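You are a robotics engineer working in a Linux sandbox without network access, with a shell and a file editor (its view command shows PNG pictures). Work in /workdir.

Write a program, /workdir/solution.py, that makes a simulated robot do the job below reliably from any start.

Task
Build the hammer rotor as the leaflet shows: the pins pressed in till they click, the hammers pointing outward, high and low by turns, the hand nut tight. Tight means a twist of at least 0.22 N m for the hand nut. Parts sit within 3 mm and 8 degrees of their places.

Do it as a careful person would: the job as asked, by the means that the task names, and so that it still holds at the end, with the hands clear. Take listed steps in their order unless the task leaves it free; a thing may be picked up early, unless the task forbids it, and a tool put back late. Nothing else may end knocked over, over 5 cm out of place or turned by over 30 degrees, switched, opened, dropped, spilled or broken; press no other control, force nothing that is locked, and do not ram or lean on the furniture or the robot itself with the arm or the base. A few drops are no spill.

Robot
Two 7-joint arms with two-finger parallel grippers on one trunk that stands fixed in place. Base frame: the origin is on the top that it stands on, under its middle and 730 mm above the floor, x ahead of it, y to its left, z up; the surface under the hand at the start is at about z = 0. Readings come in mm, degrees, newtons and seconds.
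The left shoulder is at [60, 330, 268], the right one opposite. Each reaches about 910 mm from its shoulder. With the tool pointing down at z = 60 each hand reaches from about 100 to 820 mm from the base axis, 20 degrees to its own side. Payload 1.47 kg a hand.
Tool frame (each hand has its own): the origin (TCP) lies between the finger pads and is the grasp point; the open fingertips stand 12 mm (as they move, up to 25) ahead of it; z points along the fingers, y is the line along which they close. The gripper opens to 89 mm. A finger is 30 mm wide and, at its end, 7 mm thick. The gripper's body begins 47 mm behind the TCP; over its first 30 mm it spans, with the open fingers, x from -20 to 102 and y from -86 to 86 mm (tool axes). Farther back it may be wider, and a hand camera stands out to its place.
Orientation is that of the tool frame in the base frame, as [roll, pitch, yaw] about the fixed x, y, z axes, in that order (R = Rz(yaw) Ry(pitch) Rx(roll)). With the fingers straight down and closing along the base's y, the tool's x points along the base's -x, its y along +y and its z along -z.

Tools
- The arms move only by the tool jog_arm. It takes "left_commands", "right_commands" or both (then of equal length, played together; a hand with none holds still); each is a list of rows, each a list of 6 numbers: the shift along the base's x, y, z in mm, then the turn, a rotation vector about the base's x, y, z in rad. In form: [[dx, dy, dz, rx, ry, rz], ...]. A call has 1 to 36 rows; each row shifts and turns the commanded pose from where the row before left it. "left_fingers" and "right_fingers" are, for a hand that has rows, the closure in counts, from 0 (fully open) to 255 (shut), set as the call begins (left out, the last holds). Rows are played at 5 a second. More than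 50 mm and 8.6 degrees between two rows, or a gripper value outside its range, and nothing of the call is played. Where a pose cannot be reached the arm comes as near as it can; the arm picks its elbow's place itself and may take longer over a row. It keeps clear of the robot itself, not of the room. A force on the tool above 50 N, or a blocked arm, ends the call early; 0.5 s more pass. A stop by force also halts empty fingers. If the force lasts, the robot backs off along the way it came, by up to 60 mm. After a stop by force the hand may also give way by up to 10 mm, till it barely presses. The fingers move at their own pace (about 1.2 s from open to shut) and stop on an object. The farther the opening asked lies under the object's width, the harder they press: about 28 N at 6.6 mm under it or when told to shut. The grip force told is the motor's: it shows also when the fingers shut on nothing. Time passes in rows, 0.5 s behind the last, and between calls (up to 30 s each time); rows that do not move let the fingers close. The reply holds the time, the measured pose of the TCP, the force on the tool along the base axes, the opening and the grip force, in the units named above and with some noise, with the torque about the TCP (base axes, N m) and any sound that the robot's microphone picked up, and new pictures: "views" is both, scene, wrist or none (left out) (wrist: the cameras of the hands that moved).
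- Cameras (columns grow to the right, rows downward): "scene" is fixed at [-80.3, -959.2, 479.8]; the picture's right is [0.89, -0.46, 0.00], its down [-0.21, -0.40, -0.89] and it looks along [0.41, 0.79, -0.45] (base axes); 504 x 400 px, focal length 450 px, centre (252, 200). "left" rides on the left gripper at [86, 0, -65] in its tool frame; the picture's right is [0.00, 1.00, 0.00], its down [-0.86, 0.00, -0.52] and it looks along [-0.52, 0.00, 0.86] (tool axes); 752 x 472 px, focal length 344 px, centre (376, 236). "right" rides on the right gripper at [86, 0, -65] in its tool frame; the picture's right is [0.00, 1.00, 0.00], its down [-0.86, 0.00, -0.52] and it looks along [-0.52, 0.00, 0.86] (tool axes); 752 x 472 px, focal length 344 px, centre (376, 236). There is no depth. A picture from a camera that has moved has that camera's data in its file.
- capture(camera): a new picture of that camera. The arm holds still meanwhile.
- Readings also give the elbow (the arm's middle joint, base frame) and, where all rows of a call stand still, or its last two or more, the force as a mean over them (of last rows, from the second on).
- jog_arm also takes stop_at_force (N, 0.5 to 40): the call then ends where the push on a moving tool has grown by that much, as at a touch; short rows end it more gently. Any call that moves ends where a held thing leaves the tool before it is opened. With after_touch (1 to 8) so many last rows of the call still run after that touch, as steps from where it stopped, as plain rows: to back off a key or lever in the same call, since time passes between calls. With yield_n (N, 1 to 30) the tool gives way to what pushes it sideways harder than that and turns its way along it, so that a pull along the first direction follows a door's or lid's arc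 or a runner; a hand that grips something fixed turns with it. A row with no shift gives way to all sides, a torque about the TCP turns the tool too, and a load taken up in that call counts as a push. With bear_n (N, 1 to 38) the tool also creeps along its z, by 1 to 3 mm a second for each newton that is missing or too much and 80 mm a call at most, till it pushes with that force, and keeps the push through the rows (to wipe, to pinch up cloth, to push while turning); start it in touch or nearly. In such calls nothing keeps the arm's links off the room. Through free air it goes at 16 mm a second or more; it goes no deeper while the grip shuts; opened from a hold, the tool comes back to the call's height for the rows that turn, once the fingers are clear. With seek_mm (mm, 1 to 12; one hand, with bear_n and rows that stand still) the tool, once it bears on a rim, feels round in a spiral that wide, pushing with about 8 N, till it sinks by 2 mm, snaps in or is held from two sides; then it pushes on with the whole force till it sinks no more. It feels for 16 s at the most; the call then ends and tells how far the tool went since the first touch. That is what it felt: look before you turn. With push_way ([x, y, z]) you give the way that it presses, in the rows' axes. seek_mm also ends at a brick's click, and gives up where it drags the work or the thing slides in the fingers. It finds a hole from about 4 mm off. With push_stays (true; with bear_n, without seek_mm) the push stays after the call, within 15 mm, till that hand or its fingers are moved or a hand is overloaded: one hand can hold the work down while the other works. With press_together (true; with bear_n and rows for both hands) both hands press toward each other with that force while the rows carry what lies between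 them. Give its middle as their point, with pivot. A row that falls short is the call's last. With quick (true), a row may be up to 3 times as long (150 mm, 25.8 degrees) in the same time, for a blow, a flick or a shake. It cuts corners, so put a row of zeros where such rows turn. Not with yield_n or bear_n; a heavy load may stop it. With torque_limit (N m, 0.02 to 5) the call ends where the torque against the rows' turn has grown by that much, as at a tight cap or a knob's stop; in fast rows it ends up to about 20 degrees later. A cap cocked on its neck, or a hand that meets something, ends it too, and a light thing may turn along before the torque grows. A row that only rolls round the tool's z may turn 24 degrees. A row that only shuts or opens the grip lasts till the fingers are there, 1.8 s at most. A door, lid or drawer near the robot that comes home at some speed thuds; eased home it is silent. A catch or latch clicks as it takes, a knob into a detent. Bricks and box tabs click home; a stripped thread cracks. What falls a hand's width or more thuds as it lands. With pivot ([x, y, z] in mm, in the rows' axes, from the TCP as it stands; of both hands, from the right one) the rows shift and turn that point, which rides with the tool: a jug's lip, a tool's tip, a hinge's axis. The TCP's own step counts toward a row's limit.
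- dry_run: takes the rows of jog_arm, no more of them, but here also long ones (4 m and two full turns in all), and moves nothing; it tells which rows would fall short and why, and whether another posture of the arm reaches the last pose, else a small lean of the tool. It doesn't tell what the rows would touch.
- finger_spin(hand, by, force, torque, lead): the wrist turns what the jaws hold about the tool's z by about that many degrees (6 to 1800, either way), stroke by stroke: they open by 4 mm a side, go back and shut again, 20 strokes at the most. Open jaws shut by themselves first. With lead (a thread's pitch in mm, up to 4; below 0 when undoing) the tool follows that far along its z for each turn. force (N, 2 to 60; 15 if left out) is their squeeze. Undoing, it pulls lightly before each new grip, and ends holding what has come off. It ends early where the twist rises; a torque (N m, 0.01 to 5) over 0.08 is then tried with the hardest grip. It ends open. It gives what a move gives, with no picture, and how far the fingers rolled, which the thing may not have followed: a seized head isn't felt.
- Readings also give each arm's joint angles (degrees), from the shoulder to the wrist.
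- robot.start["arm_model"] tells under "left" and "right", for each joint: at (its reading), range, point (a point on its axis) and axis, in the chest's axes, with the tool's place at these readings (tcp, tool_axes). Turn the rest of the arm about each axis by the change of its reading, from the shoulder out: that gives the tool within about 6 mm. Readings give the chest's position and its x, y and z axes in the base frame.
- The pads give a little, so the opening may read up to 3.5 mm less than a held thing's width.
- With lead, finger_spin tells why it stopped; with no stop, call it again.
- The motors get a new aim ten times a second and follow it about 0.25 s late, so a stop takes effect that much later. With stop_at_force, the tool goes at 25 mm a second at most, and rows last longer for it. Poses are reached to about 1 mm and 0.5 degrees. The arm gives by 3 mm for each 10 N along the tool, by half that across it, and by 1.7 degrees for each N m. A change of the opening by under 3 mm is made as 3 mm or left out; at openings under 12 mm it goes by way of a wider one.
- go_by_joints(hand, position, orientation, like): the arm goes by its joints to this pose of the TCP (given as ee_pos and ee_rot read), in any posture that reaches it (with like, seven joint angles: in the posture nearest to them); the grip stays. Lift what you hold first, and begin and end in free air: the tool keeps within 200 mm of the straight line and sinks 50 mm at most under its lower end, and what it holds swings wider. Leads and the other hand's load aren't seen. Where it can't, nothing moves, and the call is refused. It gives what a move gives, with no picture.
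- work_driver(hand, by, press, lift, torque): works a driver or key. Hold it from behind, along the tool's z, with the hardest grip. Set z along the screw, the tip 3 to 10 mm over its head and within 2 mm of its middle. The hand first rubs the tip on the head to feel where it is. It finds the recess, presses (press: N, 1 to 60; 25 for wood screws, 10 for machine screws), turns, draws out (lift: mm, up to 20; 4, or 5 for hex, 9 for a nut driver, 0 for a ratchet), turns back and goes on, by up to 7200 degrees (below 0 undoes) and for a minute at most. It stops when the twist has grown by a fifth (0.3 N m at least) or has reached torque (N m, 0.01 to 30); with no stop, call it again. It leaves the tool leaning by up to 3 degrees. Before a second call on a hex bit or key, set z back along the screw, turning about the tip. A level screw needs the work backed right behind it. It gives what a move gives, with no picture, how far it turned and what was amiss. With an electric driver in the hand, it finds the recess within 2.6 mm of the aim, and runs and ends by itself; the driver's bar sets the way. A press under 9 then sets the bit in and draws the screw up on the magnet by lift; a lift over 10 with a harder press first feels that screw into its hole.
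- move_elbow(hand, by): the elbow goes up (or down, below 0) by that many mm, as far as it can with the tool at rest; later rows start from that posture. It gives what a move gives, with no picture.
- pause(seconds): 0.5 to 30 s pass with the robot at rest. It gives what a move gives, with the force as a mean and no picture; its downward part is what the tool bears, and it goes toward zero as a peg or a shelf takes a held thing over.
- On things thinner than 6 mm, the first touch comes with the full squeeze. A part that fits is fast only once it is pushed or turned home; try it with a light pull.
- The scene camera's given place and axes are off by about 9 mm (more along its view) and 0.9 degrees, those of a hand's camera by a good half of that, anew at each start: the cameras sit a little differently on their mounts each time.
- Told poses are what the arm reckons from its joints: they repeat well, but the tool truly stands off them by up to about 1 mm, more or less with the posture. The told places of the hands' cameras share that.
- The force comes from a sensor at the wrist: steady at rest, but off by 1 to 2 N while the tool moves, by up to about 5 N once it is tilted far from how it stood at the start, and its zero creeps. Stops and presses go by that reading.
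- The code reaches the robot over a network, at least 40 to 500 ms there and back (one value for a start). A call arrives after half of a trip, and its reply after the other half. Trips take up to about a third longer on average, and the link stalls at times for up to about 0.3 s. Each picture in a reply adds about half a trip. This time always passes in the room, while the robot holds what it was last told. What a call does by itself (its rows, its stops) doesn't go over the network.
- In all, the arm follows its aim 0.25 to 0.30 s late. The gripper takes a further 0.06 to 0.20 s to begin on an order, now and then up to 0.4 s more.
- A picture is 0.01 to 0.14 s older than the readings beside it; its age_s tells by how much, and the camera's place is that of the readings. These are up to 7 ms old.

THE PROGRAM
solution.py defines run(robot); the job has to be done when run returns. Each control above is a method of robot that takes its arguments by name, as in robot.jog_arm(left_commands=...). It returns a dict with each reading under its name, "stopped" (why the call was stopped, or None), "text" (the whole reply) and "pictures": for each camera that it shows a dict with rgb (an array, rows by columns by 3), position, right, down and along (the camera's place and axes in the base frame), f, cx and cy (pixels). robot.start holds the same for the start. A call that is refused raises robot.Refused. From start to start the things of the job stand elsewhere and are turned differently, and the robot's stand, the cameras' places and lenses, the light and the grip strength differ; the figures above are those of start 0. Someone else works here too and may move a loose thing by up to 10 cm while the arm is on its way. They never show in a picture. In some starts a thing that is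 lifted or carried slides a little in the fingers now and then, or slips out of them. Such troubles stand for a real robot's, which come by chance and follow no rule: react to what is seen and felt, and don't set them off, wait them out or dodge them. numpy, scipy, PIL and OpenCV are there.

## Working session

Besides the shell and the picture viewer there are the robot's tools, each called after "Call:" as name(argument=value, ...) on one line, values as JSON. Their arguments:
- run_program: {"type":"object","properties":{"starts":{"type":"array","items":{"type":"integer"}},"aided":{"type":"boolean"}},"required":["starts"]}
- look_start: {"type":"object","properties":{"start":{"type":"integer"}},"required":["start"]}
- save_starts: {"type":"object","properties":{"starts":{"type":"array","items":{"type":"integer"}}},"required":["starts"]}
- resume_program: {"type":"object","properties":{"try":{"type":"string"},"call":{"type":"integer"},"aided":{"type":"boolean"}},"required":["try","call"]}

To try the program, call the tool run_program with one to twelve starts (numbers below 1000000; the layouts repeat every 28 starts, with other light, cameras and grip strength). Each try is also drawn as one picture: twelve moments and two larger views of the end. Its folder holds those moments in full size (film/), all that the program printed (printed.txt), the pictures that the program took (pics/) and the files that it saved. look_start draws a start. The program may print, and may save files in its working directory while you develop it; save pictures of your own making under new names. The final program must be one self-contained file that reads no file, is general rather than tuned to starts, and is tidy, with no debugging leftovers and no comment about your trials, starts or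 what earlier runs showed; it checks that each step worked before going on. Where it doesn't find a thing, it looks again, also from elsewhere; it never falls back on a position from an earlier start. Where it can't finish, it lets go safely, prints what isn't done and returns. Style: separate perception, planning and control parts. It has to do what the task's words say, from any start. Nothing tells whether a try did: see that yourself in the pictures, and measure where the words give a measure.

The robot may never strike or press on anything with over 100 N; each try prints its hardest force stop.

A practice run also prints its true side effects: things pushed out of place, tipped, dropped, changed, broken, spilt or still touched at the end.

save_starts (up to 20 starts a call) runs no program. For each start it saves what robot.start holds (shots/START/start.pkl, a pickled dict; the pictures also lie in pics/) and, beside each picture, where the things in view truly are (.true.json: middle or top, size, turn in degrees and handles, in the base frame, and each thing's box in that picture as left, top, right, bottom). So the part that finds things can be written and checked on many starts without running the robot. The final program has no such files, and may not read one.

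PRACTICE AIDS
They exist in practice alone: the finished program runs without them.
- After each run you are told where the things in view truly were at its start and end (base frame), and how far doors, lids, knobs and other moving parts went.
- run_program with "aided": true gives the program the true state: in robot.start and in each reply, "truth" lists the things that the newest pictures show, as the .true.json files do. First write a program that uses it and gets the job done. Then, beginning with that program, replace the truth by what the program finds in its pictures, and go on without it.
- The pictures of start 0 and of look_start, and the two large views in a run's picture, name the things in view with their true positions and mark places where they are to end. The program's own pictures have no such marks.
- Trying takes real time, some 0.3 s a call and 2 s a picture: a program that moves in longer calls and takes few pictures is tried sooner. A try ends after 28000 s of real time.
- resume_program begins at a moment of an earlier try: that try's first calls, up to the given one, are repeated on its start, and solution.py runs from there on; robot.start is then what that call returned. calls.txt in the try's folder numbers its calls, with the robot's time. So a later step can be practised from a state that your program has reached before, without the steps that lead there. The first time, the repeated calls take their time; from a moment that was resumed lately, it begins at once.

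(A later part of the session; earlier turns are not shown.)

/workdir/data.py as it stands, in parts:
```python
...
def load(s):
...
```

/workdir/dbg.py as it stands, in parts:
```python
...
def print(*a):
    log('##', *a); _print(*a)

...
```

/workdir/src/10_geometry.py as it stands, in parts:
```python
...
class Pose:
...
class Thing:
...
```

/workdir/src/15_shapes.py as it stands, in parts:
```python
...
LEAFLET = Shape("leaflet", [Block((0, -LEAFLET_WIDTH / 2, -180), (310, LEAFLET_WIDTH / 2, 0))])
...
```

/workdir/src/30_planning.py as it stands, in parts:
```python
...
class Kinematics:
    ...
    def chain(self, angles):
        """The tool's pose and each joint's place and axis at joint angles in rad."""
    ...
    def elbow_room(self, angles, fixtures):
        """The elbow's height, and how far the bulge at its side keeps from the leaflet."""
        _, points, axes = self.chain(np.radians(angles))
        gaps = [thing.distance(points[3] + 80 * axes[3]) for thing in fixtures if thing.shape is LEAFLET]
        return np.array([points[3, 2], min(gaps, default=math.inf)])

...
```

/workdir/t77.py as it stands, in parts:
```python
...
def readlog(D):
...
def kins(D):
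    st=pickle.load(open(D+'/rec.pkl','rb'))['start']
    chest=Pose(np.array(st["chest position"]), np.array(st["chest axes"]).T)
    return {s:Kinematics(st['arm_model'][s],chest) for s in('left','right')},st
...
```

Call:
run_program(starts=[417,445,473,396,397,398,399,400,401,402,403,404])

```text
start 417: the program ran to its end; ended at 1135 s after 530 calls; force stops 0; side effects: none; picture: runs/062_start417/film.png
truly, at the start (base frame, mm): rotor hub middle [482.0, 26.0, 53.0], turned 177.0 degrees; short spacer middle [189.0, -283.0, 5.0], turned -112.0 degrees; mill hammer middle [690.0, -110.0, 19.0], turned 90.0 degrees; long spacer middle [311.0, -1.0, 23.0], turned 35.0 degrees; long spacer middle [180.0, 153.0, 23.0], turned 151.0 degrees; mill hammer middle [746.0, -110.0, 19.0], turned 87.0 degrees; short spacer middle [252.0, -102.0, 13.0], turned 52.0 degrees; short spacer middle [296.0, -103.0, 13.0], turned 179.0 degrees; mill hammer middle [802.0, -109.0, 19.0], turned 89.0 degrees; long spacer middle [111.0, 24.0, 23.0], turned -133.0 degrees; long spacer middle [113.0, 188.0, 10.0], turned -175.0 degrees; mill hammer middle [858.0, -109.0, 19.0], turned 92.0 degrees; rotor disc middle [679.0, 5.0, 20.0], turned 5.0 degrees; rotor washer middle [843.0, 1.0, 17.0], turned 0.0 degrees; hammer pin middle [130.0, 101.0, 43.0], turned 5.0 degrees; hammer pin middle [185.0, 106.0, 43.0], turned 5.0 degrees
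truly, at the end (base frame, mm): rotor hub middle [482.0, 26.0, 53.0], turned 177.0 degrees; mill hammer middle [486.0, 86.0, 32.0], turned -95.0 degrees; long spacer middle [524.0, 24.0, 33.0], turned -1.0 degrees; long spacer middle [441.0, 29.0, 33.0], turned -128.0 degrees; mill hammer middle [479.0, -33.0, 32.0], turned 87.0 degrees; mill hammer middle [543.0, 23.0, 52.0], turned 178.0 degrees; long spacer middle [485.0, 68.0, 51.0], turned -85.0 degrees; long spacer middle [480.0, -16.0, 51.0], turned 102.0 degrees; mill hammer middle [422.0, 30.0, 52.0], turned -2.0 degrees; rotor disc middle [483.0, 26.0, 79.0], turned -3.0 degrees; rotor washer middle [483.0, 26.0, 93.0], turned -27.0 degrees; hammer pin middle [440.0, 29.0, 41.0], turned 85.0 degrees; hammer pin middle [485.0, 68.0, 41.0], turned -6.0 degrees; hammer pin middle [524.0, 24.0, 42.0], turned -41.0 degrees; hand nut middle [482.0, 26.0, 103.0], turned 173.0 degrees; leaflet middle [110.0, 691.0, 133.0], turned -180.0 degrees
The hand nut withstood 0.41 N m.
built

start 445: the program ran to its end; ended at 1160 s after 597 calls; force stops 0; side effects: none; picture: runs/062_start445/film.png
truly, at the start (base frame, mm): rotor hub middle [482.0, 26.0, 53.0], turned 177.0 degrees; short spacer middle [189.0, -283.0, 5.0], turned -112.0 degrees; mill hammer middle [690.0, -110.0, 19.0], turned 90.0 degrees; long spacer middle [311.0, -1.0, 23.0], turned 35.0 degrees; long spacer middle [180.0, 153.0, 23.0], turned 151.0 degrees; mill hammer middle [746.0, -110.0, 19.0], turned 87.0 degrees; short spacer middle [252.0, -102.0, 13.0], turned 52.0 degrees; short spacer middle [296.0, -103.0, 13.0], turned 179.0 degrees; mill hammer middle [802.0, -110.0, 19.0], turned 89.0 degrees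; long spacer middle [111.0, 24.0, 23.0], turned -133.0 degrees; long spacer middle [114.0, 188.0, 10.0], turned -175.0 degrees; mill hammer middle [858.0, -109.0, 19.0], turned 92.0 degrees; rotor disc middle [679.0, 5.0, 20.0], turned 5.0 degrees; rotor washer middle [843.0, 1.0, 17.0], turned 0.0 degrees; hammer pin middle [130.0, 101.0, 43.0], turned 5.0 degrees; hammer pin middle [185.0, 106.0, 43.0], turned 5.0 degrees
truly, at the end (base frame, mm): rotor hub middle [482.0, 26.0, 53.0], turned 177.0 degrees; mill hammer middle [423.0, 29.0, 32.0], turned -1.0 degrees; long spacer middle [481.0, -16.0, 33.0], turned 0.0 degrees; mill hammer middle [542.0, 22.0, 32.0], turned 178.0 degrees; short spacer middle [524.0, 23.0, 23.0], turned 63.0 degrees; short spacer middle [441.0, 28.0, 23.0], turned -40.0 degrees; mill hammer middle [487.0, 86.0, 52.0], turned -93.0 degrees; long spacer middle [441.0, 28.0, 52.0], turned 9.0 degrees; long spacer middle [525.0, 23.0, 51.0], turned 173.0 degrees; mill hammer middle [480.0, -34.0, 52.0], turned 88.0 degrees; short spacer middle [480.0, -16.0, 61.0], turned 147.0 degrees; rotor disc middle [483.0, 26.0, 79.0], turned -3.0 degrees; rotor washer middle [483.0, 25.0, 93.0], turned -4.0 degrees; hammer pin middle [525.0, 23.0, 41.0], turned -68.0 degrees; hammer pin middle [441.0, 28.0, 41.0], turned 79.0 degrees; hammer pin middle [485.0, 68.0, 41.0], turned 23.0 degrees
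lower spacer 4: the right arm did not arrive: stopped in row 10 (right hand): the held thing left the tool; the commanded pose is now the measured one
The hand nut withstood 0.40 N m.
built

start 473: the program ran to its end; ended at 1263 s after 579 calls; force stops 0; side effects: none; picture: runs/062_start473/film.png
truly, at the start (base frame, mm): rotor hub middle [482.0, 26.0, 53.0], turned 177.0 degrees; short spacer middle [189.0, -283.0, 5.0], turned -112.0 degrees; mill hammer middle [690.0, -110.0, 19.0], turned 90.0 degrees; long spacer middle [311.0, -1.0, 23.0], turned 35.0 degrees; long spacer middle [180.0, 153.0, 23.0], turned 151.0 degrees; mill hammer middle [746.0, -110.0, 19.0], turned 87.0 degrees; short spacer middle [252.0, -102.0, 13.0], turned 52.0 degrees; short spacer middle [296.0, -103.0, 13.0], turned 179.0 degrees; mill hammer middle [802.0, -110.0, 19.0], turned 89.0 degrees; long spacer middle [111.0, 24.0, 23.0], turned -133.0 degrees; long spacer middle [114.0, 188.0, 10.0], turned -175.0 degrees; mill hammer middle [858.0, -109.0, 19.0], turned 92.0 degrees; rotor disc middle [679.0, 5.0, 20.0], turned 5.0 degrees; rotor washer middle [843.0, 1.0, 17.0], turned 0.0 degrees; hammer pin middle [185.0, 106.0, 43.0], turned 5.0 degrees; hammer pin middle [241.0, 111.0, 43.0], turned 5.0 degrees
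truly, at the end (base frame, mm): rotor hub middle [482.0, 26.0, 53.0], turned 171.0 degrees; mill hammer middle [423.0, 36.0, 32.0], turned -12.0 degrees; long spacer middle [475.0, -15.0, 33.0], turned 4.0 degrees; mill hammer middle [541.0, 16.0, 32.0], turned 169.0 degrees; short spacer middle [523.0, 20.0, 23.0], turned 6.0 degrees; short spacer middle [441.0, 33.0, 23.0], turned -46.0 degrees; mill hammer middle [491.0, 86.0, 52.0], turned -98.0 degrees; long spacer middle [440.0, 33.0, 51.0], turned 4.0 degrees; long spacer middle [524.0, 20.0, 51.0], turned 162.0 degrees; mill hammer middle [474.0, -33.0, 52.0], turned 84.0 degrees; short spacer middle [476.0, -15.0, 61.0], turned 147.0 degrees; rotor disc middle [482.0, 27.0, 79.0], turned -8.0 degrees; rotor washer middle [483.0, 26.0, 93.0], turned -6.0 degrees; hammer pin middle [524.0, 20.0, 41.0], turned -60.0 degrees; hammer pin middle [440.0, 33.0, 42.0], turned 87.0 degrees; hammer pin middle [488.0, 68.0, 41.0], turned 19.0 degrees
upper spacer 1: the fingers closed to 0 mm instead of 20 mm
The hand nut withstood 0.32 N m.
built

start 396: the program ran to its end; ended at 1131 s after 564 calls; force stops 0; side effects: none; picture: runs/062_start396/film.png
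truly, at the start (base frame, mm): rotor hub middle [437.0, -86.0, 53.0], turned -84.0 degrees; short spacer middle [275.0, 87.0, 13.0], turned 156.0 degrees; mill hammer middle [257.0, -341.0, 19.0], turned 12.0 degrees; long spacer middle [328.0, 290.0, 23.0], turned 33.0 degrees; long spacer middle [489.0, 190.0, 23.0], turned 171.0 degrees; mill hammer middle [268.0, -396.0, 19.0], turned 9.0 degrees; short spacer middle [233.0, 200.0, 13.0], turned 45.0 degrees; mill hammer middle [279.0, -450.0, 19.0], turned 10.0 degrees; long spacer middle [402.0, 310.0, 23.0], turned -83.0 degrees; long spacer middle [546.0, 115.0, 10.0], turned 82.0 degrees; mill hammer middle [291.0, -505.0, 19.0], turned 14.0 degrees; short spacer middle [252.0, 142.0, 13.0], turned -169.0 degrees; rotor disc middle [390.0, -278.0, 20.0], turned -99.0 degrees; rotor washer middle [395.0, -469.0, 17.0], turned -78.0 degrees; hammer pin middle [450.0, 284.0, 43.0], turned -90.0 degrees; hammer pin middle [450.0, 228.0, 43.0], turned -90.0 degrees
truly, at the end (base frame, mm): rotor hub middle [437.0, -86.0, 53.0], turned -84.0 degrees; mill hammer middle [430.0, -27.0, 32.0], turned 97.0 degrees; long spacer middle [395.0, -90.0, 33.0], turned -116.0 degrees; long spacer middle [478.0, -82.0, 33.0], turned 154.0 degrees; mill hammer middle [443.0, -146.0, 32.0], turned 97.0 degrees; short spacer middle [478.0, -82.0, 61.0], turned -5.0 degrees; short spacer middle [395.0, -91.0, 61.0], turned 9.0 degrees; mill hammer middle [496.0, -80.0, 52.0], turned 6.0 degrees; long spacer middle [432.0, -45.0, 51.0], turned 2.0 degrees; long spacer middle [441.0, -128.0, 51.0], turned -73.0 degrees; mill hammer middle [377.0, -92.0, 52.0], turned 6.0 degrees; short spacer middle [441.0, -128.0, 23.0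], turned 54.0 degrees; rotor disc middle [437.0, -86.0, 79.0], turned -83.0 degrees; rotor washer middle [437.0, -86.0, 93.0], turned -24.0 degrees; hammer pin middle [441.0, -128.0, 41.0], turned -145.0 degrees; hammer pin middle [395.0, -91.0, 42.0], turned 121.0 degrees
upper spacer 3: the fingers closed to 0 mm instead of 20 mm
The hand nut withstood 0.32 N m.
built

start 397: the program ran to its end; ended at 1045 s after 547 calls; force stops 0; side effects: none; picture: runs/062_start397/film.png
truly, at the start (base frame, mm): rotor hub middle [336.0, -295.0, 53.0], turned -178.0 degrees; short spacer middle [269.0, 179.0, 9.0], turned 23.0 degrees; mill hammer middle [225.0, -495.0, 19.0], turned 10.0 degrees; long spacer middle [504.0, -11.0, 23.0], turned -73.0 degrees; long spacer middle [416.0, 154.0, 23.0], turned -137.0 degrees; mill hammer middle [235.0, -550.0, 19.0], turned 7.0 degrees; short spacer middle [210.0, 87.0, 10.0], turned 113.0 degrees; short spacer middle [178.0, -64.0, 5.0], turned -57.0 degrees; mill hammer middle [244.0, -606.0, 19.0], turned 8.0 degrees; long spacer middle [504.0, 73.0, 23.0], turned -134.0 degrees; long spacer middle [339.0, -95.0, 10.0], turned -5.0 degrees; mill hammer middle [254.0, -661.0, 19.0], turned 12.0 degrees; short spacer middle [225.0, 154.0, 13.0], turned 64.0 degrees; rotor disc middle [344.0, -452.0, 20.0], turned -109.0 degrees; rotor washer middle [360.0, -628.0, 17.0], turned -80.0 degrees; hammer pin middle [450.0, 134.0, 43.0], turned -90.0 degrees
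truly, at the end (base frame, mm): rotor hub middle [336.0, -294.0, 53.0], turned 178.0 degrees; mill hammer middle [276.0, -292.0, 52.0], turned -4.0 degrees; long spacer middle [378.0, -296.0, 33.0], turned -107.0 degrees; long spacer middle [338.0, -252.0, 51.0], turned -52.0 degrees; mill hammer middle [339.0, -235.0, 32.0], turned 86.0 degrees; mill hammer middle [334.0, -354.0, 32.0], turned -92.0 degrees; long spacer middle [294.0, -293.0, 33.0], turned -172.0 degrees; long spacer middle [335.0, -336.0, 51.0], turned 175.0 degrees; mill hammer middle [396.0, -297.0, 52.0], turned -4.0 degrees; rotor disc middle [337.0, -294.0, 79.0], turned -92.0 degrees; rotor washer middle [336.0, -294.0, 93.0], turned -19.0 degrees; hammer pin middle [334.0, -336.0, 42.0], turned 143.0 degrees; hammer pin middle [294.0, -293.0, 41.0], turned 3.0 degrees; hammer pin middle [338.0, -252.0, 41.0], turned -59.0 degrees; hammer pin middle [378.0, -296.0, 41.0], turned -135.0 degrees; hand nut middle [336.0, -294.0, 103.0], turned -74.0 degrees
hammer 2: the right arm did not arrive: stopped in row 5 (right hand): the held thing left the tool; the commanded pose is now the measured one
The hand nut withstood 0.45 N m.
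built

start 398: the program ran to its end; ended at 934 s after 476 calls; force stops 0; side effects: none; picture: runs/062_start398/film.png
truly, at the start (base frame, mm): rotor hub middle [396.0, 207.0, 53.0], turned -27.0 degrees; short spacer middle [258.0, 496.0, 13.0], turned 31.0 degrees; mill hammer middle [268.0, -63.0, 19.0], turned -8.0 degrees; long spacer middle [351.0, 383.0, 23.0], turned -31.0 degrees; long spacer middle [367.0, 539.0, 23.0], turned 76.0 degrees; mill hammer middle [260.0, -118.0, 19.0], turned -11.0 degrees; short spacer middle [248.0, 542.0, 13.0], turned -32.0 degrees; mill hammer middle [253.0, -174.0, 19.0], turned -9.0 degrees; long spacer middle [517.0, 580.0, 15.0], turned 88.0 degrees; long spacer middle [537.0, 384.0, 10.0], turned -94.0 degrees; mill hammer middle [245.0, -229.0, 19.0], turned -6.0 degrees; short spacer middle [300.0, 354.0, 13.0], turned 147.0 degrees; rotor disc middle [423.0, -45.0, 20.0], turned -58.0 degrees; rotor washer middle [356.0, -230.0, 17.0], turned -98.0 degrees; hammer pin middle [450.0, 534.0, 43.0], turned -90.0 degrees; hammer pin middle [450.0, 478.0, 43.0], turned -90.0 degrees
truly, at the end (base frame, mm): rotor hub middle [396.0, 207.0, 53.0], turned -27.0 degrees; short spacer middle [433.0, 187.0, 23.0], turned -54.0 degrees; mill hammer middle [343.0, 234.0, 32.0], turned -29.0 degrees; long spacer middle [415.0, 243.0, 33.0], turned 7.0 degrees; long spacer middle [377.0, 169.0, 33.0], turned -66.0 degrees; mill hammer middle [449.0, 178.0, 32.0], turned -30.0 degrees; short spacer middle [377.0, 169.0, 61.0], turned -51.0 degrees; mill hammer middle [423.0, 260.0, 52.0], turned 63.0 degrees; long spacer middle [359.0, 226.0, 51.0], turned 171.0 degrees; long spacer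 middle [433.0, 187.0, 51.0], turned -175.0 degrees; mill hammer middle [369.0, 153.0, 52.0], turned 63.0 degrees; rotor disc middle [396.0, 206.0, 79.0], turned -27.0 degrees; rotor washer middle [396.0, 206.0, 93.0], turned -52.0 degrees; hammer pin middle [433.0, 187.0, 41.0], turned -139.0 degrees; hammer pin middle [377.0, 169.0, 41.0], turned 150.0 degrees; hammer pin middle [359.0, 226.0, 41.0], turned 2.0 degrees
The hand nut withstood 0.45 N m.
built

start 399: the program ran to its end; ended at 935 s after 485 calls; force stops 0; side effects: none; picture: runs/062_start399/film.png
truly, at the start (base frame, mm): rotor hub middle [301.0, -103.0, 53.0], turned -30.0 degrees; short spacer middle [184.0, 318.0, 13.0], turned 85.0 degrees; mill hammer middle [221.0, -294.0, 19.0], turned 7.0 degrees; long spacer middle [483.0, 337.0, 10.0], turned -91.0 degrees; long spacer middle [348.0, 252.0, 23.0], turned 88.0 degrees; mill hammer middle [228.0, -350.0, 19.0], turned 4.0 degrees; short spacer middle [245.0, 286.0, 13.0], turned 115.0 degrees; short spacer middle [175.0, 248.0, 13.0], turned 11.0 degrees; mill hammer middle [234.0, -405.0, 19.0], turned 5.0 degrees; long spacer middle [266.0, 158.0, 23.0], turned -168.0 degrees; long spacer middle [365.0, 301.0, 23.0], turned 87.0 degrees; mill hammer middle [241.0, -461.0, 19.0], turned 9.0 degrees; short spacer middle [131.0, 166.0, 5.0], turned 91.0 degrees; rotor disc middle [401.0, -320.0, 20.0], turned -32.0 degrees; rotor washer middle [348.0, -434.0, 17.0], turned -83.0 degrees; hammer pin middle [400.0, 334.0, 43.0], turned -90.0 degrees
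truly, at the end (base frame, mm): rotor hub middle [300.0, -103.0, 53.0], turned -30.0 degrees; short spacer middle [279.0, -139.0, 61.0], turned -18.0 degrees; mill hammer middle [249.0, -72.0, 32.0], turned 148.0 degrees; long spacer middle [336.0, -124.0, 51.0], turned 123.0 degrees; long spacer middle [279.0, -139.0, 33.0], turned -43.0 degrees; mill hammer middle [351.0, -133.0, 32.0], turned -31.0 degrees; short spacer middle [336.0, -124.0, 23.0], turned -29.0 degrees; mill hammer middle [330.0, -51.0, 52.0], turned 60.0 degrees; long spacer middle [321.0, -67.0, 33.0], turned 157.0 degrees; long spacer middle [264.0, -81.0, 51.0], turned -96.0 degrees; mill hammer middle [269.0, -154.0, 52.0], turned 58.0 degrees; rotor disc middle [300.0, -102.0, 79.0], turned -30.0 degrees; rotor washer middle [300.0, -103.0, 93.0], turned -20.0 degrees; hammer pin middle [336.0, -124.0, 41.0], turned -146.0 degrees; hammer pin middle [279.0, -139.0, 41.0], turned 178.0 degrees; hammer pin middle [264.0, -82.0, 41.0], turned 103.0 degrees
The hand nut withstood 0.36 N m.
built

start 400: the program ran to its end; ended at 1295 s after 709 calls; force stops 0; side effects: none; picture: runs/062_start400/film.png
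truly, at the start (base frame, mm): rotor hub middle [374.0, -124.0, 53.0], turned -58.0 degrees; short spacer middle [226.0, 125.0, 13.0], turned -92.0 degrees; mill hammer middle [280.0, -379.0, 19.0], turned 4.0 degrees; long spacer middle [500.0, 234.0, 23.0], turned 20.0 degrees; long spacer middle [517.0, 297.0, 10.0], turned -9.0 degrees; mill hammer middle [284.0, -434.0, 19.0], turned 2.0 degrees; short spacer middle [301.0, 266.0, 13.0], turned -143.0 degrees; short spacer middle [206.0, 85.0, 9.0], turned -80.0 degrees; mill hammer middle [288.0, -490.0, 19.0], turned 3.0 degrees; long spacer middle [400.0, 146.0, 23.0], turned 97.0 degrees; long spacer middle [513.0, 194.0, 23.0], turned -72.0 degrees; mill hammer middle [293.0, -546.0, 19.0], turned 6.0 degrees; short spacer middle [110.0, 20.0, 5.0], turned 132.0 degrees; rotor disc middle [390.0, -345.0, 20.0], turned -68.0 degrees; rotor washer middle [401.0, -524.0, 17.0], turned -86.0 degrees; hammer pin middle [450.0, 234.0, 43.0], turned -90.0 degrees
truly, at the end (base frame, mm): rotor hub middle [374.0, -124.0, 53.0], turned -59.0 degrees; short spacer middle [352.0, -88.0, 23.0], turned -63.0 degrees; mill hammer middle [343.0, -73.0, 32.0], turned -57.0 degrees; long spacer middle [352.0, -88.0, 51.0], turned 152.0 degrees; long spacer middle [396.0, -160.0, 51.0], turned 158.0 degrees; mill hammer middle [406.0, -174.0, 32.0], turned -57.0 degrees; short spacer middle [410.0, -102.0, 61.0], turned -85.0 degrees; short spacer middle [339.0, -145.0, 61.0], turned -176.0 degrees; mill hammer middle [425.0, -93.0, 52.0], turned 32.0 degrees; long spacer middle [338.0, -145.0, 33.0], turned -146.0 degrees; mill hammer middle [323.0, -155.0, 52.0], turned 31.0 degrees; short spacer middle [395.0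, -160.0, 23.0], turned 71.0 degrees; rotor disc middle [375.0, -123.0, 79.0], turned -58.0 degrees; rotor washer middle [374.0, -124.0, 93.0], turned -18.0 degrees; hammer pin middle [338.0, -146.0, 41.0], turned 150.0 degrees; hammer pin middle [352.0, -88.0, 41.0], turned -30.0 degrees
lower spacer 1: the fingers closed to 0 mm instead of 20 mm
upper spacer 2: the left arm did not arrive: stopped in row 13 (left hand): the held thing left the tool; the commanded pose is now the measured one
upper spacer 4: the right arm did not arrive: stopped in row 20 (right hand): the held thing left the tool; the commanded pose is now the measured one
The hand nut withstood 0.33 N m.
built

start 401: the program ran to its end; ended at 1020 s after 445 calls; force stops 0; side effects: none; picture: runs/062_start401/film.png
truly, at the start (base frame, mm): rotor hub middle [351.0, -129.0, 53.0], turned -114.0 degrees; short spacer middle [218.0, 146.0, 13.0], turned -72.0 degrees; mill hammer middle [260.0, -359.0, 19.0], turned -2.0 degrees; long spacer middle [320.0, 227.0, 23.0], turned 119.0 degrees; long spacer middle [514.0, 166.0, 23.0], turned 161.0 degrees; mill hammer middle [258.0, -415.0, 19.0], turned -5.0 degrees; short spacer middle [282.0, 20.0, 5.0], turned 1.0 degrees; short spacer middle [252.0, 211.0, 13.0], turned 88.0 degrees; mill hammer middle [256.0, -471.0, 19.0], turned -4.0 degrees; long spacer middle [447.0, 8.0, 10.0], turned 0.0 degrees; long spacer middle [512.0, 240.0, 23.0], turned -91.0 degrees; mill hammer middle [253.0, -526.0, 19.0], turned 0.0 degrees; short spacer middle [217.0, 20.0, 9.0], turned -158.0 degrees; rotor disc middle [412.0, -353.0, 20.0], turned 62.0 degrees; rotor washer middle [364.0, -517.0, 17.0], turned -92.0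 degrees; hammer pin middle [450.0, 234.0, 43.0], turned -90.0 degrees
truly, at the end (base frame, mm): rotor hub middle [351.0, -129.0, 53.0], turned -114.0 degrees; short spacer middle [389.0, -145.0, 23.0], turned -65.0 degrees; mill hammer middle [297.0, -104.0, 32.0], turned 152.0 degrees; long spacer middle [334.0, -167.0, 33.0], turned 44.0 degrees; long spacer middle [368.0, -91.0, 33.0], turned -123.0 degrees; mill hammer middle [406.0, -152.0, 32.0], turned 158.0 degrees; short spacer middle [313.0, -112.0, 23.0], turned -94.0 degrees; short spacer middle [369.0, -90.0, 61.0], turned -171.0 degrees; mill hammer middle [377.0, -74.0, 52.0], turned 65.0 degrees; long spacer middle [390.0, -146.0, 51.0], turned 10.0 degrees; long spacer middle [313.0, -112.0, 51.0], turned 94.0 degrees; mill hammer middle [327.0, -184.0, 52.0], turned 66.0 degrees; short spacer middle [334.0, -167.0, 61.0], turned -169.0 degrees; rotor disc middle [352.0, -129.0, 79.0], turned 66.0 degrees; rotor washer middle [351.0, -129.0, 93.0], turned -37.0 degrees; hammer pin middle [390.0, -146.0, 41.0], turned -116.0 degrees
The hand nut withstood 0.34 N m.
built

start 402: the program ran to its end; ended at 1119 s after 599 calls; force stops 0; side effects: none; picture: runs/062_start402/film.png
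truly, at the start (base frame, mm): rotor hub middle [378.0, -123.0, 53.0], turned -67.0 degrees; mill hammer middle [219.0, -397.0, 19.0], turned 10.0 degrees; long spacer middle [330.0, 231.0, 23.0], turned -120.0 degrees; long spacer middle [495.0, 74.0, 23.0], turned -11.0 degrees; mill hammer middle [229.0, -452.0, 19.0], turned 7.0 degrees; short spacer middle [291.0, 47.0, 13.0], turned 37.0 degrees; mill hammer middle [239.0, -507.0, 19.0], turned 9.0 degrees; long spacer middle [412.0, 247.0, 23.0], turned -164.0 degrees; long spacer middle [407.0, 185.0, 23.0], turned 67.0 degrees; mill hammer middle [249.0, -563.0, 19.0], turned 12.0 degrees; short spacer middle [277.0, 228.0, 13.0], turned 16.0 degrees; rotor disc middle [340.0, -399.0, 20.0], turned 111.0 degrees; rotor washer middle [355.0, -529.0, 17.0], turned -80.0 degrees; hammer pin middle [450.0, 234.0, 43.0], turned -90.0 degrees; hammer pin middle [450.0, 178.0, 43.0], turned -90.0 degrees; hammer pin middle [450.0, 122.0, 43.0], turned -90.0 degrees
truly, at the end (base frame, mm): rotor hub middle [378.0, -123.0, 53.0], turned -67.0 degrees; mill hammer middle [355.0, -68.0, 32.0], turned 114.0 degrees; long spacer middle [362.0, -84.0, 51.0], turned -14.0 degrees; long spacer middle [417.0, -106.0, 33.0], turned -23.0 degrees; mill hammer middle [402.0, -178.0, 32.0], turned -67.0 degrees; short spacer middle [340.0, -139.0, 61.0], turned 166.0 degrees; mill hammer middle [434.0, -99.0, 52.0], turned 23.0 degrees; long spacer middle [395.0, -162.0, 51.0], turned 106.0 degrees; long spacer middle [340.0, -139.0, 33.0], turned -57.0 degrees; mill hammer middle [323.0, -147.0, 52.0], turned 23.0 degrees; short spacer middle [417.0, -106.0, 61.0], turned -33.0 degrees; rotor disc middle [379.0,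 -123.0, 79.0], turned 113.0 degrees; rotor washer middle [379.0, -123.0, 93.0], turned -6.0 degrees; hammer pin middle [395.0, -162.0, 41.0], turned -136.0 degrees; hammer pin middle [340.0, -140.0, 41.0], turned 149.0 degrees; hammer pin middle [362.0, -84.0, 41.0], turned -41.0 degrees
lower spacer 4: the right arm did not arrive: stopped in row 8 (right hand): the held thing left the tool; the commanded pose is now the measured one
upper spacer 4: the left arm did not arrive: stopped in row 10 (left hand): the held thing left the tool; the commanded pose is now the measured one
The hand nut withstood 0.31 N m.
built

start 403: the program ran to its end; ended at 1402 s after 724 calls; force stops 0; side effects: none; picture: runs/062_start403/film.png
truly, at the start (base frame, mm): rotor hub middle [340.0, -94.0, 53.0], turned -13.0 degrees; short spacer middle [69.0, 81.0, 5.0], turned -77.0 degrees; mill hammer middle [256.0, -384.0, 19.0], turned 8.0 degrees; long spacer middle [320.0, 241.0, 23.0], turned 143.0 degrees; long spacer middle [402.0, 281.0, 10.0], turned 175.0 degrees; mill hammer middle [265.0, -439.0, 19.0], turned 6.0 degrees; short spacer middle [233.0, 115.0, 13.0], turned 33.0 degrees; short spacer middle [289.0, 156.0, 13.0], turned 82.0 degrees; mill hammer middle [273.0, -495.0, 19.0], turned 7.0 degrees; long spacer middle [519.0, 27.0, 23.0], turned 70.0 degrees; long spacer middle [482.0, 209.0, 23.0], turned 102.0 degrees; mill hammer middle [281.0, -550.0, 19.0], turned 10.0 degrees; short spacer middle [184.0, 89.0, 5.0], turned -161.0 degrees; rotor disc middle [385.0, -343.0, 20.0], turned -52.0 degrees; rotor washer middle [388.0, -520.0, 17.0], turned -82.0 degrees; hammer pin middle [450.0, 220.0, 43.0], turned -86.0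 degrees
truly, at the end (base frame, mm): rotor hub middle [340.0, -94.0, 53.0], turned -13.0 degrees; short spacer middle [330.0, -135.0, 61.0], turned -93.0 degrees; mill hammer middle [281.0, -81.0, 32.0], turned 168.0 degrees; long spacer middle [299.0, -84.0, 51.0], turned -10.0 degrees; long spacer middle [381.0, -103.0, 51.0], turned 168.0 degrees; mill hammer middle [398.0, -107.0, 32.0], turned -13.0 degrees; short spacer middle [299.0, -84.0, 23.0], turned -105.0 degrees; short spacer middle [350.0, -53.0, 61.0], turned -176.0 degrees; mill hammer middle [352.0, -35.0, 52.0], turned 81.0 degrees; long spacer middle [349.0, -53.0, 33.0], turned -166.0 degrees; long spacer middle [331.0, -135.0, 33.0], turned 49.0 degrees; mill hammer middle [327.0, -153.0, 52.0], turned 81.0 degrees; short spacer middle [380.0, -103.0, 23.0], turned -130.0 degrees; rotor disc middle [340.0, -93.0, 79.0], turned -13.0 degrees; rotor washer middle [339.0, -94.0, 93.0], turned 0.0 degrees; hammer pin middle [381.0, -103.0, 41.0], turned -104.0 degrees
pin 2: the pin did not come up in the fingers
upper spacer 4: the robot refused a move: row 1 steps farther than a row can; nothing moved
upper spacer 3: the right arm did not arrive: stopped in row 17 (right hand): the held thing left the tool; the commanded pose is now the measured one
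The hand nut withstood 0.34 N m.
built

start 404: the program ran to its end; ended at 1247 s after 560 calls; force stops 0; side effects: none; picture: runs/062_start404/film.png
truly, at the start (base frame, mm): rotor hub middle [409.0, -74.0, 53.0], turned -96.0 degrees; mill hammer middle [224.0, -292.0, 19.0], turned 12.0 degrees; long spacer middle [411.0, 207.0, 23.0], turned 80.0 degrees; long spacer middle [512.0, 301.0, 23.0], turned -1.0 degrees; mill hammer middle [236.0, -347.0, 19.0], turned 9.0 degrees; mill hammer middle [247.0, -402.0, 19.0], turned 10.0 degrees; long spacer middle [482.0, 401.0, 10.0], turned 179.0 degrees; long spacer middle [513.0, 167.0, 23.0], turned 38.0 degrees; mill hammer middle [258.0, -457.0, 19.0], turned 14.0 degrees; rotor disc middle [393.0, -236.0, 20.0], turned -101.0 degrees; rotor washer middle [363.0, -420.0, 17.0], turned -78.0 degrees; hammer pin middle [450.0, 334.0, 43.0], turned -90.0 degrees; hammer pin middle [450.0, 278.0, 43.0], turned -90.0 degrees; hammer pin middle [450.0, 222.0, 43.0], turned -90.0 degrees; hammer pin middle [450.0, 166.0, 43.0], turned -90.0 degrees; hand nut middle [429.0, -452.0, 16.0], turned 10.0 degrees
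truly, at the end (base frame, mm): rotor hub middle [410.0, -74.0, 53.0], turned -97.0 degrees; short spacer middle [416.0, -32.0, 61.0], turned 87.0 degrees; mill hammer middle [351.0, -66.0, 32.0], turned 173.0 degrees; long spacer middle [405.0, -116.0, 33.0], turned -7.0 degrees; long spacer middle [368.0, -69.0, 51.0], turned -170.0 degrees; mill hammer middle [469.0, -80.0, 32.0], turned -4.0 degrees; short spacer middle [368.0, -69.0, 23.0], turned 10.0 degrees; short spacer middle [452.0, -79.0, 23.0], turned 59.0 degrees; mill hammer middle [418.0, -14.0, 52.0], turned 81.0 degrees; long spacer middle [452.0, -79.0, 51.0], turned -166.0 degrees; long spacer middle [415.0, -32.0, 33.0], turned 77.0 degrees; mill hammer middle [402.0, -134.0, 52.0], turned 83.0 degrees; short spacer middle [404.0, -116.0, 61.0], turned 30.0 degrees; rotor disc middle [410.0, -74.0, 79.0], turned -98.0 degrees; rotor washer middle [410.0, -74.0, 93.0], turned -39.0 degrees; hammer pin middle [452.0, -79.0, 41.0], turned -135.0 degrees
upper spacer 1: the right arm did not arrive: stopped in row 7 (right hand): the held thing left the tool; the commanded pose is now the measured one
The hand nut withstood 0.33 N m.
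built
```

```bash
cd /workdir; grep -c leant runs/062_*/log.txt | tr '\n' ' '; n=$(./lg 062_start403 | awk '/steps farther/{print NR; exit}'); ./lg 062_start403 | sed -n "$((n-7)),$((n+2))p" | cut -c1-220; python3 - <<'E'
import sys; sys.path.insert(0,'.')
from t77 import *
for D in sorted(glob.glob('runs/062_*')):
    K,st=kins(D); L=readlog(D); R=pickle.load(open(D+'/rec.pkl','rb'))['rec']
    leaf=[Thing(LEAFLET,Pose(np.array(x[1]),np.array(x[2]))) for x in R[-1]['state']['fixtures'] if x[0]=='leaflet']
    E=np.array([[*K[l['side']].chain(np.radians(l['q']))[1][3],K[l['side']].elbow_room(l['q'],leaf)[1],l['n']] for l in L])
    o=E[abs(E[:,1])>470]
    print(D[5:],sum(l['name']=='move_elbow' for l in L),o[o[:,2].argmin()].astype(int),int(E[:,3].min()))
E
```

```text
runs/062_start396/log.txt:0 runs/062_start397/log.txt:0 runs/062_start398/log.txt:0 runs/062_start399/log.txt:0 runs/062_start400/log.txt:0 runs/062_start401/log.txt:0 runs/062_start402/log.txt:0 runs/062_start403/log.txt:0 runs/062_start404/log.txt:0 runs/062_start417/log.txt:0 runs/062_start445/log.txt:0 runs/062_start473/log.txt:0 403 t790 {right 1 f169} [346.0 124.7 38.8] [-180.0 -54.9 -45.0] F [-0.3 3.0 -0.9] T [-0.33 -0.09 -0.26] w 30.0 0.1 ez406  | 
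404 t793 {right 3} [323.1 147.4 62.0] [-180.0 -54.9 -45.1] F [-0.3 3.2 -1.0] T [-0.36 -0.1 -0.28] w 30.0 0.1 ez377  | 
== mark 404 set down wall1059
405 dry_run {right 23} right hand would fall short: row 1 2 3 (row 1: the arm would meet the other arm; short by 29.0 mm and 0.0 degrees; another posture of the arm reaches the last pose)
406 t794 move_elbow {hand: right by: 34.96530618244935} [322.8 147.3 61.8] [-180.0 -54.9 -45.0] F [-0.3 2.9 -0.8] T [-0.32 -0.08 -0.26] w 30.0 0.1 ez377  | right hand out of reach approached as far as the arm can: row 1
407 t795 {right 2} [322.8 147.3 61.8] [-180.0 -54.9 -45.0] F [-0.3 3.0 -0.7] T [-0.32 -0.08 -0.26] w 30.0 0.0 ez377  | right hand out of reach approached as far as the arm can: row 1 (row 1: the arm would meet the other 
408 t796 move_elbow {hand: right by: 35.2819701712354} [322.8 147.3 61.7] [-180.0 -54.9 -45.0] F [-0.2 2.9 -0.8] T [-0.33 -0.08 -0.27] w 30.0 0.0 ez377  | right hand out of reach approached as far as the arm can: row 1
## upper spacer 4: the robot refused a move: row 1 steps farther than a row can; nothing moved
== mark 408 recover wall1063
409 t798 {right 18 stop_at_force: 15} [322.9 147.4 76.0] [179.9 -54.9 -45.0] F [-0.4 3.0 -0.9] T [-0.35 -0.11 -0.27] w 30.0 0.0 ez352  | right hand out of reach approached as far as the arm can: row 4 (row 4: the arm wou
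062_start396 6 [-119  476  454  918   75] 459
062_start397 7 [-135  471  442  991   78] 479
062_start398 4 [ -32 -536  461  931  415] 459
062_start399 5 [ 101 -526  487  689   83] 451
062_start400 17 [-153  505  379  927  533] 495
062_start401 2 [ 105 -529  483  724   83] 483
062_start402 9 [ 46 572 439 733 434] 448
062_start403 15 [-110 -504  438  841   92] 467
062_start404 7 [ -55 -539  444  837   92] 450
062_start417 12 [-18 553 447 376 528] 127
062_start445 13 [-113  501  438  468   75] 72
062_start473 6 [-119  491  442  477   75] 82
```

```bash
cd /workdir; ./lg 062_start403 | grep -E "^(39[7-9]|40[0-2]|409|41[0-9]) " | cut -c1-300; echo; ./lg 062_start400 | grep -E "^(52[5-9]|53[0-7]) " | cut -c1-250; echo; grep -h "out of reach" runs/062_*/log.txt | grep jog_arm | sed -E 's/F \[.*\| //' | cut -c1-260; sed -n '/^def resting_places/,/^def plan_restage/p' src/30_planning.py
```

```text
397 t777 {right 18 stop_at_force: 6} [402.1 265.0 30.8] [179.9 34.9 -94.8] F [-1.1 -0.6 0.5] T [0.03 -0.12 -0.12] w 36.0 0.1 ez441  | 
398 t778 {right 1 f255} [402.0 265.0 30.6] [179.9 34.9 -94.3] F [-1.2 -0.4 0.4] T [0.03 -0.14 -0.14] w 19.9 23.4 ez440  | 
399 t780 {right 4} [401.2 264.6 60.9] [179.9 34.9 -94.3] F [-1.2 -0.1 0.1] T [0.01 -0.14 -0.13] w 19.9 22.9 ez457  | 
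401 t785 {right 20} [346.4 123.7 67.9] [-180.0 -54.9 -45.1] F [-0.4 2.9 -1.2] T [-0.34 -0.1 -0.26] w 19.9 22.6 ez422  | 
402 t789 {right 15 stop_at_force: 4} [345.9 124.6 38.8] [-180.0 -55.0 -45.0] F [-0.5 2.7 0.1] T [-0.34 -0.11 -0.26] w 19.9 22.9 ez406 STOP | stopped in row 15 (right hand): asked force
409 t798 {right 18 stop_at_force: 15} [322.9 147.4 76.0] [179.9 -54.9 -45.0] F [-0.4 3.0 -0.9] T [-0.35 -0.11 -0.27] w 30.0 0.0 ez352  | right hand out of reach approached as far as the arm can: row 4 (row 4: the arm would meet the other arm; short by 5.0 mm and 0.0 degrees)
410 t800 {right 3 stop_at_force: 6} [332.9 140.5 75.6] [180.0 -55.0 -45.0] F [-0.4 3.1 -1.0] T [-0.34 -0.1 -0.27] w 30.0 0.2 ez354  | 
411 t803 {right 15 stop_at_force: 15} [332.7 140.2 147.7] [180.0 -54.9 -45.0] F [-0.1 2.9 -1.1] T [-0.35 -0.09 -0.28] w 30.0 0.1 ez388  | 
413 t805 move_elbow {hand: right by: 64.08295443849158} [332.9 140.2 147.9] [180.0 -55.0 -45.1] F [-0.2 3.1 -0.5] T [-0.32 -0.04 -0.29] w 30.0 0.1 ez446  | 
414 t812 {right 30 f255} [271.6 131.6 214.4] [179.7 0.1 -179.9] F [-0.1 0.4 -0.6] T [-0.06 -0.01 -0.03] w 0.0 18.0 ez534  | 
415 t813 {right 1 views: wrist} [271.7 131.7 214.5] [179.7 0.1 -180.0] F [-0.3 0.5 -0.5] T [-0.07 -0.03 -0.03] w 0.0 17.8 ez534  | 
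417 t817 {right 16 f255} [367.8 187.1 214.4] [-179.9 0.1 60.1] F [-0.2 0.4 -0.4] T [-0.06 -0.02 -0.02] w 0.0 18.2 ez495  | 
418 t818 {right 1 views: wrist} [367.7 187.0 214.3] [-179.9 0.1 60.1] F [-0.3 0.4 -0.3] T [-0.06 -0.03 -0.03] w 0.0 18.1 ez495  | 

525 t934 move_elbow {hand: left by: 114.64151512729711} [274.6 589.8 347.3] [179.9 -21.7 0.0] F [0.7 -0.4 0.3] T [0.05 0.1 0.04] w 0.0 22.5 ez450  | left hand out of reach approached as far as the arm can: row 1
526 t934 {left 1 f255} [274.4 590.0 346.8] [179.9 -21.7 0.0] F [0.6 -0.4 0.4] T [0.05 0.09 0.04] w 0.0 23.2 ez447  | 
527 t935 {left 1 views: wrist} [274.3 590.1 347.0] [179.9 -21.8 0.0] F [0.8 -0.6 0.3] T [0.07 0.12 0.05] w 0.0 22.6 ez447  | 
528 t936 move_elbow {hand: left by: 85.66665061093249} [274.3 590.1 346.9] [179.9 -21.7 0.0] F [0.6 -0.4 0.3] T [0.04 0.11 0.03] w 0.0 22.6 ez448  | left hand out of reach approached as far as the arm can: row 1
530 t939 {left 6 f255} [443.8 520.1 347.9] [-179.9 -22.1 -0.1] F [0.8 -0.2 0.2] T [0.03 0.13 0.03] w 0.0 22.8 ez506  | 
531 t940 {left 1 views: wrist} [443.8 520.3 347.9] [-179.9 -22.1 -0.1] F [0.7 -0.5 0.4] T [0.08 0.12 0.04] w 0.0 23.0 ez506  | 
533 t943 {left 8 f255} [274.7 331.0 347.4] [-179.8 -22.2 -0.1] F [0.6 -0.3 0.0] T [0.03 0.08 0.03] w 0.0 22.7 ez380  | 
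534 t944 {left 1 views: wrist} [275.0 331.0 347.5] [-179.9 -22.1 -0.1] F [0.9 -0.3 0.1] T [0.03 0.12 0.03] w 0.0 22.3 ez380  | 
536 t946 {left 6 f255} [445.0 259.8 347.9] [-179.8 -22.1 -0.1] F [0.9 -0.3 0.2] T [0.04 0.13 0.01] w 0.0 22.3 ez528  | 
537 t946 {left 1 views: wrist} [444.9 260.0 347.7] [-179.9 -22.1 -0.1] F [0.7 -0.4 0.1] T [0.05 0.1 0.02] w 0.0 23.0 ez528  | 

407 t795 cpu67 jog_arm {'right_commands': 2} [322.8, 147.3, 61.8] [-180.0, -54.9, -45.0] right hand out of reach, approached as far as the arm can: row 1 (row 1: the arm would meet the other arm; short by 24.0 mm and 0.0 degrees)
409 t798 cpu67 jog_arm {'right_commands': 18, 'stop_at_force': 15} [322.9, 147.4, 76.0] [179.9, -54.9, -45.0] right hand out of reach, approached as far as the arm can: row 4 (row 4: the arm would meet the other arm; short by 5.0 mm and 0.0 degrees)
def resting_places(world, kinematics, load, width, start, release, room=6, but=()):
    """Yields tool poses at which a held part rests on a free spot, with so much room round the hand.

    A part that is left lying has its top toward the arm, from where it can be taken aslant and stood up.
    """
    hand, wrist = hand_shape(width + 16), kinematics.solve(start)[0][6]
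    like = HAMMER if load.shape is PIN and not release.stands else load.shape
    for spot in itertools.islice(free_spots(world, kinematics, like, start.p, but), 8):
        options, outward = [], level(kinematics.bearing(spot)) * (load.shape in ONE_WAY_UP)
        for yaw in range(0, 360, 15):
            R = about_z(yaw) @ FINGERS_DOWN @ about_y(release.lean)
            tool = Pose(spot + release.height * UP - R @ load.pose.p, R)
            if (angles := kinematics.posture(tool, world.fixtures)) is not None:
                options.append((abs(angles[4]) / 20 + abs(angles[5] - 80) / 25 + abs(angles[6] - wrist) / 90
                                + max(abs(angles[6]) - 120, 0) / 10 + 8 * outward @ R @ load.pose.R[:, 2], tool))
        for _, tool in sorted(options, key=lambda option: option[0]):
            ways = (tool, tool.raised(40), drawn_back(tool, 40))
            if (all(gap(Thing(hand, pose), world.obstacles(but), 10) > room for pose in ways)
                    and world.floor_gap(Thing(hand, tool)) > 0 and reachable(world, kinematics, tool)):
                yield tool


def plan_restage(world, hands, part, must_stand=False):
```

```bash
cd /workdir; grep -E "^(51[0-9]|52[0-8]) " runs/062_start400/log.txt | sed -E "s/F \[.* q / q /; s/cpu[0-9]+//" | cut -c1-220; echo; grep -h "move_elbow" runs/062_*/log.txt | grep "out of reach" | sed -E "s/F \[.* q / q /; s/cpu[0-9]+//; s/\|.*//" | cut -c1-200
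```

```text
510 t915  jog_arm {'right_commands': 6, 'right_fingers': 255} [574.7, -79.8, 347.5] [-180.0, -22.0, -90.0]  q [18, 39, 34, 47, -38, 113, 128] ez470  | 
511 t916  jog_arm {'right_commands': 1, 'views': 'wrist'} [574.7, -80.0, 347.4] [-180.0, -22.0, -89.9]  q [18, 39, 34, 47, -38, 113, 128] ez470  | 
513 t920  jog_arm {'right_commands': 13, 'right_fingers': 255} [433.7, -61.4, 347.0] [-179.8, -22.0, -0.2]  q [-3, -23, 38, 121, 1, 58, 35] ez555  | 
514 t920  jog_arm {'right_commands': 1, 'views': 'wrist'} [433.9, -61.2, 347.2] [-179.8, -22.0, -0.2]  q [-3, -22, 38, 121, 1, 58, 35] ez555  | 
516 t922  jog_arm {'right_commands': 6, 'right_fingers': 255} [234.9, -90.3, 347.3] [-180.0, -22.0, 0.0]  q [16, -58, 32, 139, 14, 76, 37] ez460  | 
517 t923  jog_arm {'right_commands': 1, 'views': 'wrist'} [235.1, -90.2, 347.4] [-180.0, -21.9, 0.0]  q [16, -58, 32, 139, 14, 76, 37] ez461  | 
519 t928  jog_arm {'right_commands': 18} [248.7, -600.6, 369.3] [-179.6, 0.0, -54.8]  q [-23, -31, -23, 120, -11, 89, 12] ez544  | 
520 t929  move_elbow {'hand': 'left', 'by': 74.82714440175175} [249.5, 600.5, 369.1] [-179.8, 0.2, 54.9]  q [-175, 41, 141, 118, -24, 95, 27] ez516  | left hand out of reach, approached as far as the arm can: row 1
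522 t930  jog_arm {'left_commands': 6, 'left_fingers': 255} [269.1, 592.4, 351.9] [176.1, -16.0, 14.2]  q [-154, 71, 136, 128, -41, 94, 5] ez399  | 
523 t932  move_elbow {'hand': 'left', 'by': 138.29218561145774} [268.2, 592.6, 352.3] [176.1, -15.8, 14.2]  q [-174, 55, 139, 130, -26, 81, -11] ez466  | left hand out of reach, approached as far as the arm can: row 1
524 t933  jog_arm {'left_commands': 2, 'left_fingers': 255} [274.6, 589.9, 347.4] [-180.0, -21.8, -0.1]  q [-166, 67, 136, 133, -34, 82, -17] ez417  | 
525 t934  move_elbow {'hand': 'left', 'by': 114.64151512729711} [274.6, 589.8, 347.3] [179.9, -21.7, 0.0]  q [-175, 60, 138, 134, -26, 76, -24] ez450  | left hand out of reach, approached as far as the arm can: row 1
526 t934  jog_arm {'left_commands': 1, 'left_fingers': 255} [274.4, 590.0, 346.8] [179.9, -21.7, 0.0]  q [-174, 60, 138, 134, -27, 77, -23] ez447  | 
527 t935  jog_arm {'left_commands': 1, 'views': 'wrist'} [274.3, 590.1, 347.0] [179.9, -21.8, 0.0]  q [-174, 60, 138, 134, -27, 77, -23] ez447  | 
528 t936  move_elbow {'hand': 'left', 'by': 85.66665061093249} [274.3, 590.1, 346.9] [179.9, -21.7, 0.0]  q [-175, 60, 138, 134, -26, 77, -24] ez448  | left hand out of reach, approached as far as the arm can: row 1

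520 t929  move_elbow {'hand': 'left', 'by': 74.82714440175175} [249.5, 600.5, 369.1] [-179.8, 0.2, 54.9]  q [-175, 41, 141, 118, -24, 95, 27] ez516  
523 t932  move_elbow {'hand': 'left', 'by': 138.29218561145774} [268.2, 592.6, 352.3] [176.1, -15.8, 14.2]  q [-174, 55, 139, 130, -26, 81, -11] ez466  
525 t934  move_elbow {'hand': 'left', 'by': 114.64151512729711} [274.6, 589.8, 347.3] [179.9, -21.7, 0.0]  q [-175, 60, 138, 134, -26, 76, -24] ez450  
528 t936  move_elbow {'hand': 'left', 'by': 85.66665061093249} [274.3, 590.1, 346.9] [179.9, -21.7, 0.0]  q [-175, 60, 138, 134, -26, 77, -24] ez448  
406 t794  move_elbow {'hand': 'right', 'by': 34.96530618244935} [322.8, 147.3, 61.8] [-180.0, -54.9, -45.0]  q [51, 61, 45, 76, -72, 109, 151] ez377  
408 t796  move_elbow {'hand': 'right', 'by': 35.2819701712354} [322.8, 147.3, 61.7] [-180.0, -54.9, -45.0]  q [51, 61, 45, 76, -72, 109, 151] ez377  
223 t406  move_elbow {'hand': 'right', 'by': 135.5226702476524} [274.9, -84.7, 347.5] [180.0, -22.0, 0.1]  q [175, 62, -140, 136, 26, 77, 22] ez443  
226 t408  move_elbow {'hand': 'right', 'by': 111.03143760584078} [234.7, -89.6, 347.4] [179.9, -21.9, 0.0]  q [175, 71, -141, 137, 30, 84, 21] ez403  
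228 t410  move_elbow {'hand': 'right', 'by': 111.03143760584078} [234.7, -89.6, 347.4] [179.9, -21.9, 0.0]  q [175, 71, -141, 137, 30, 84, 21] ez403  
230 t412  move_elbow {'hand': 'right', 'by': 104.95957276457608} [286.2, -132.8, 350.0] [-177.6, -19.2, -7.0]  q [161, 70, -143, 137, 34, 86, 12] ez408  
```

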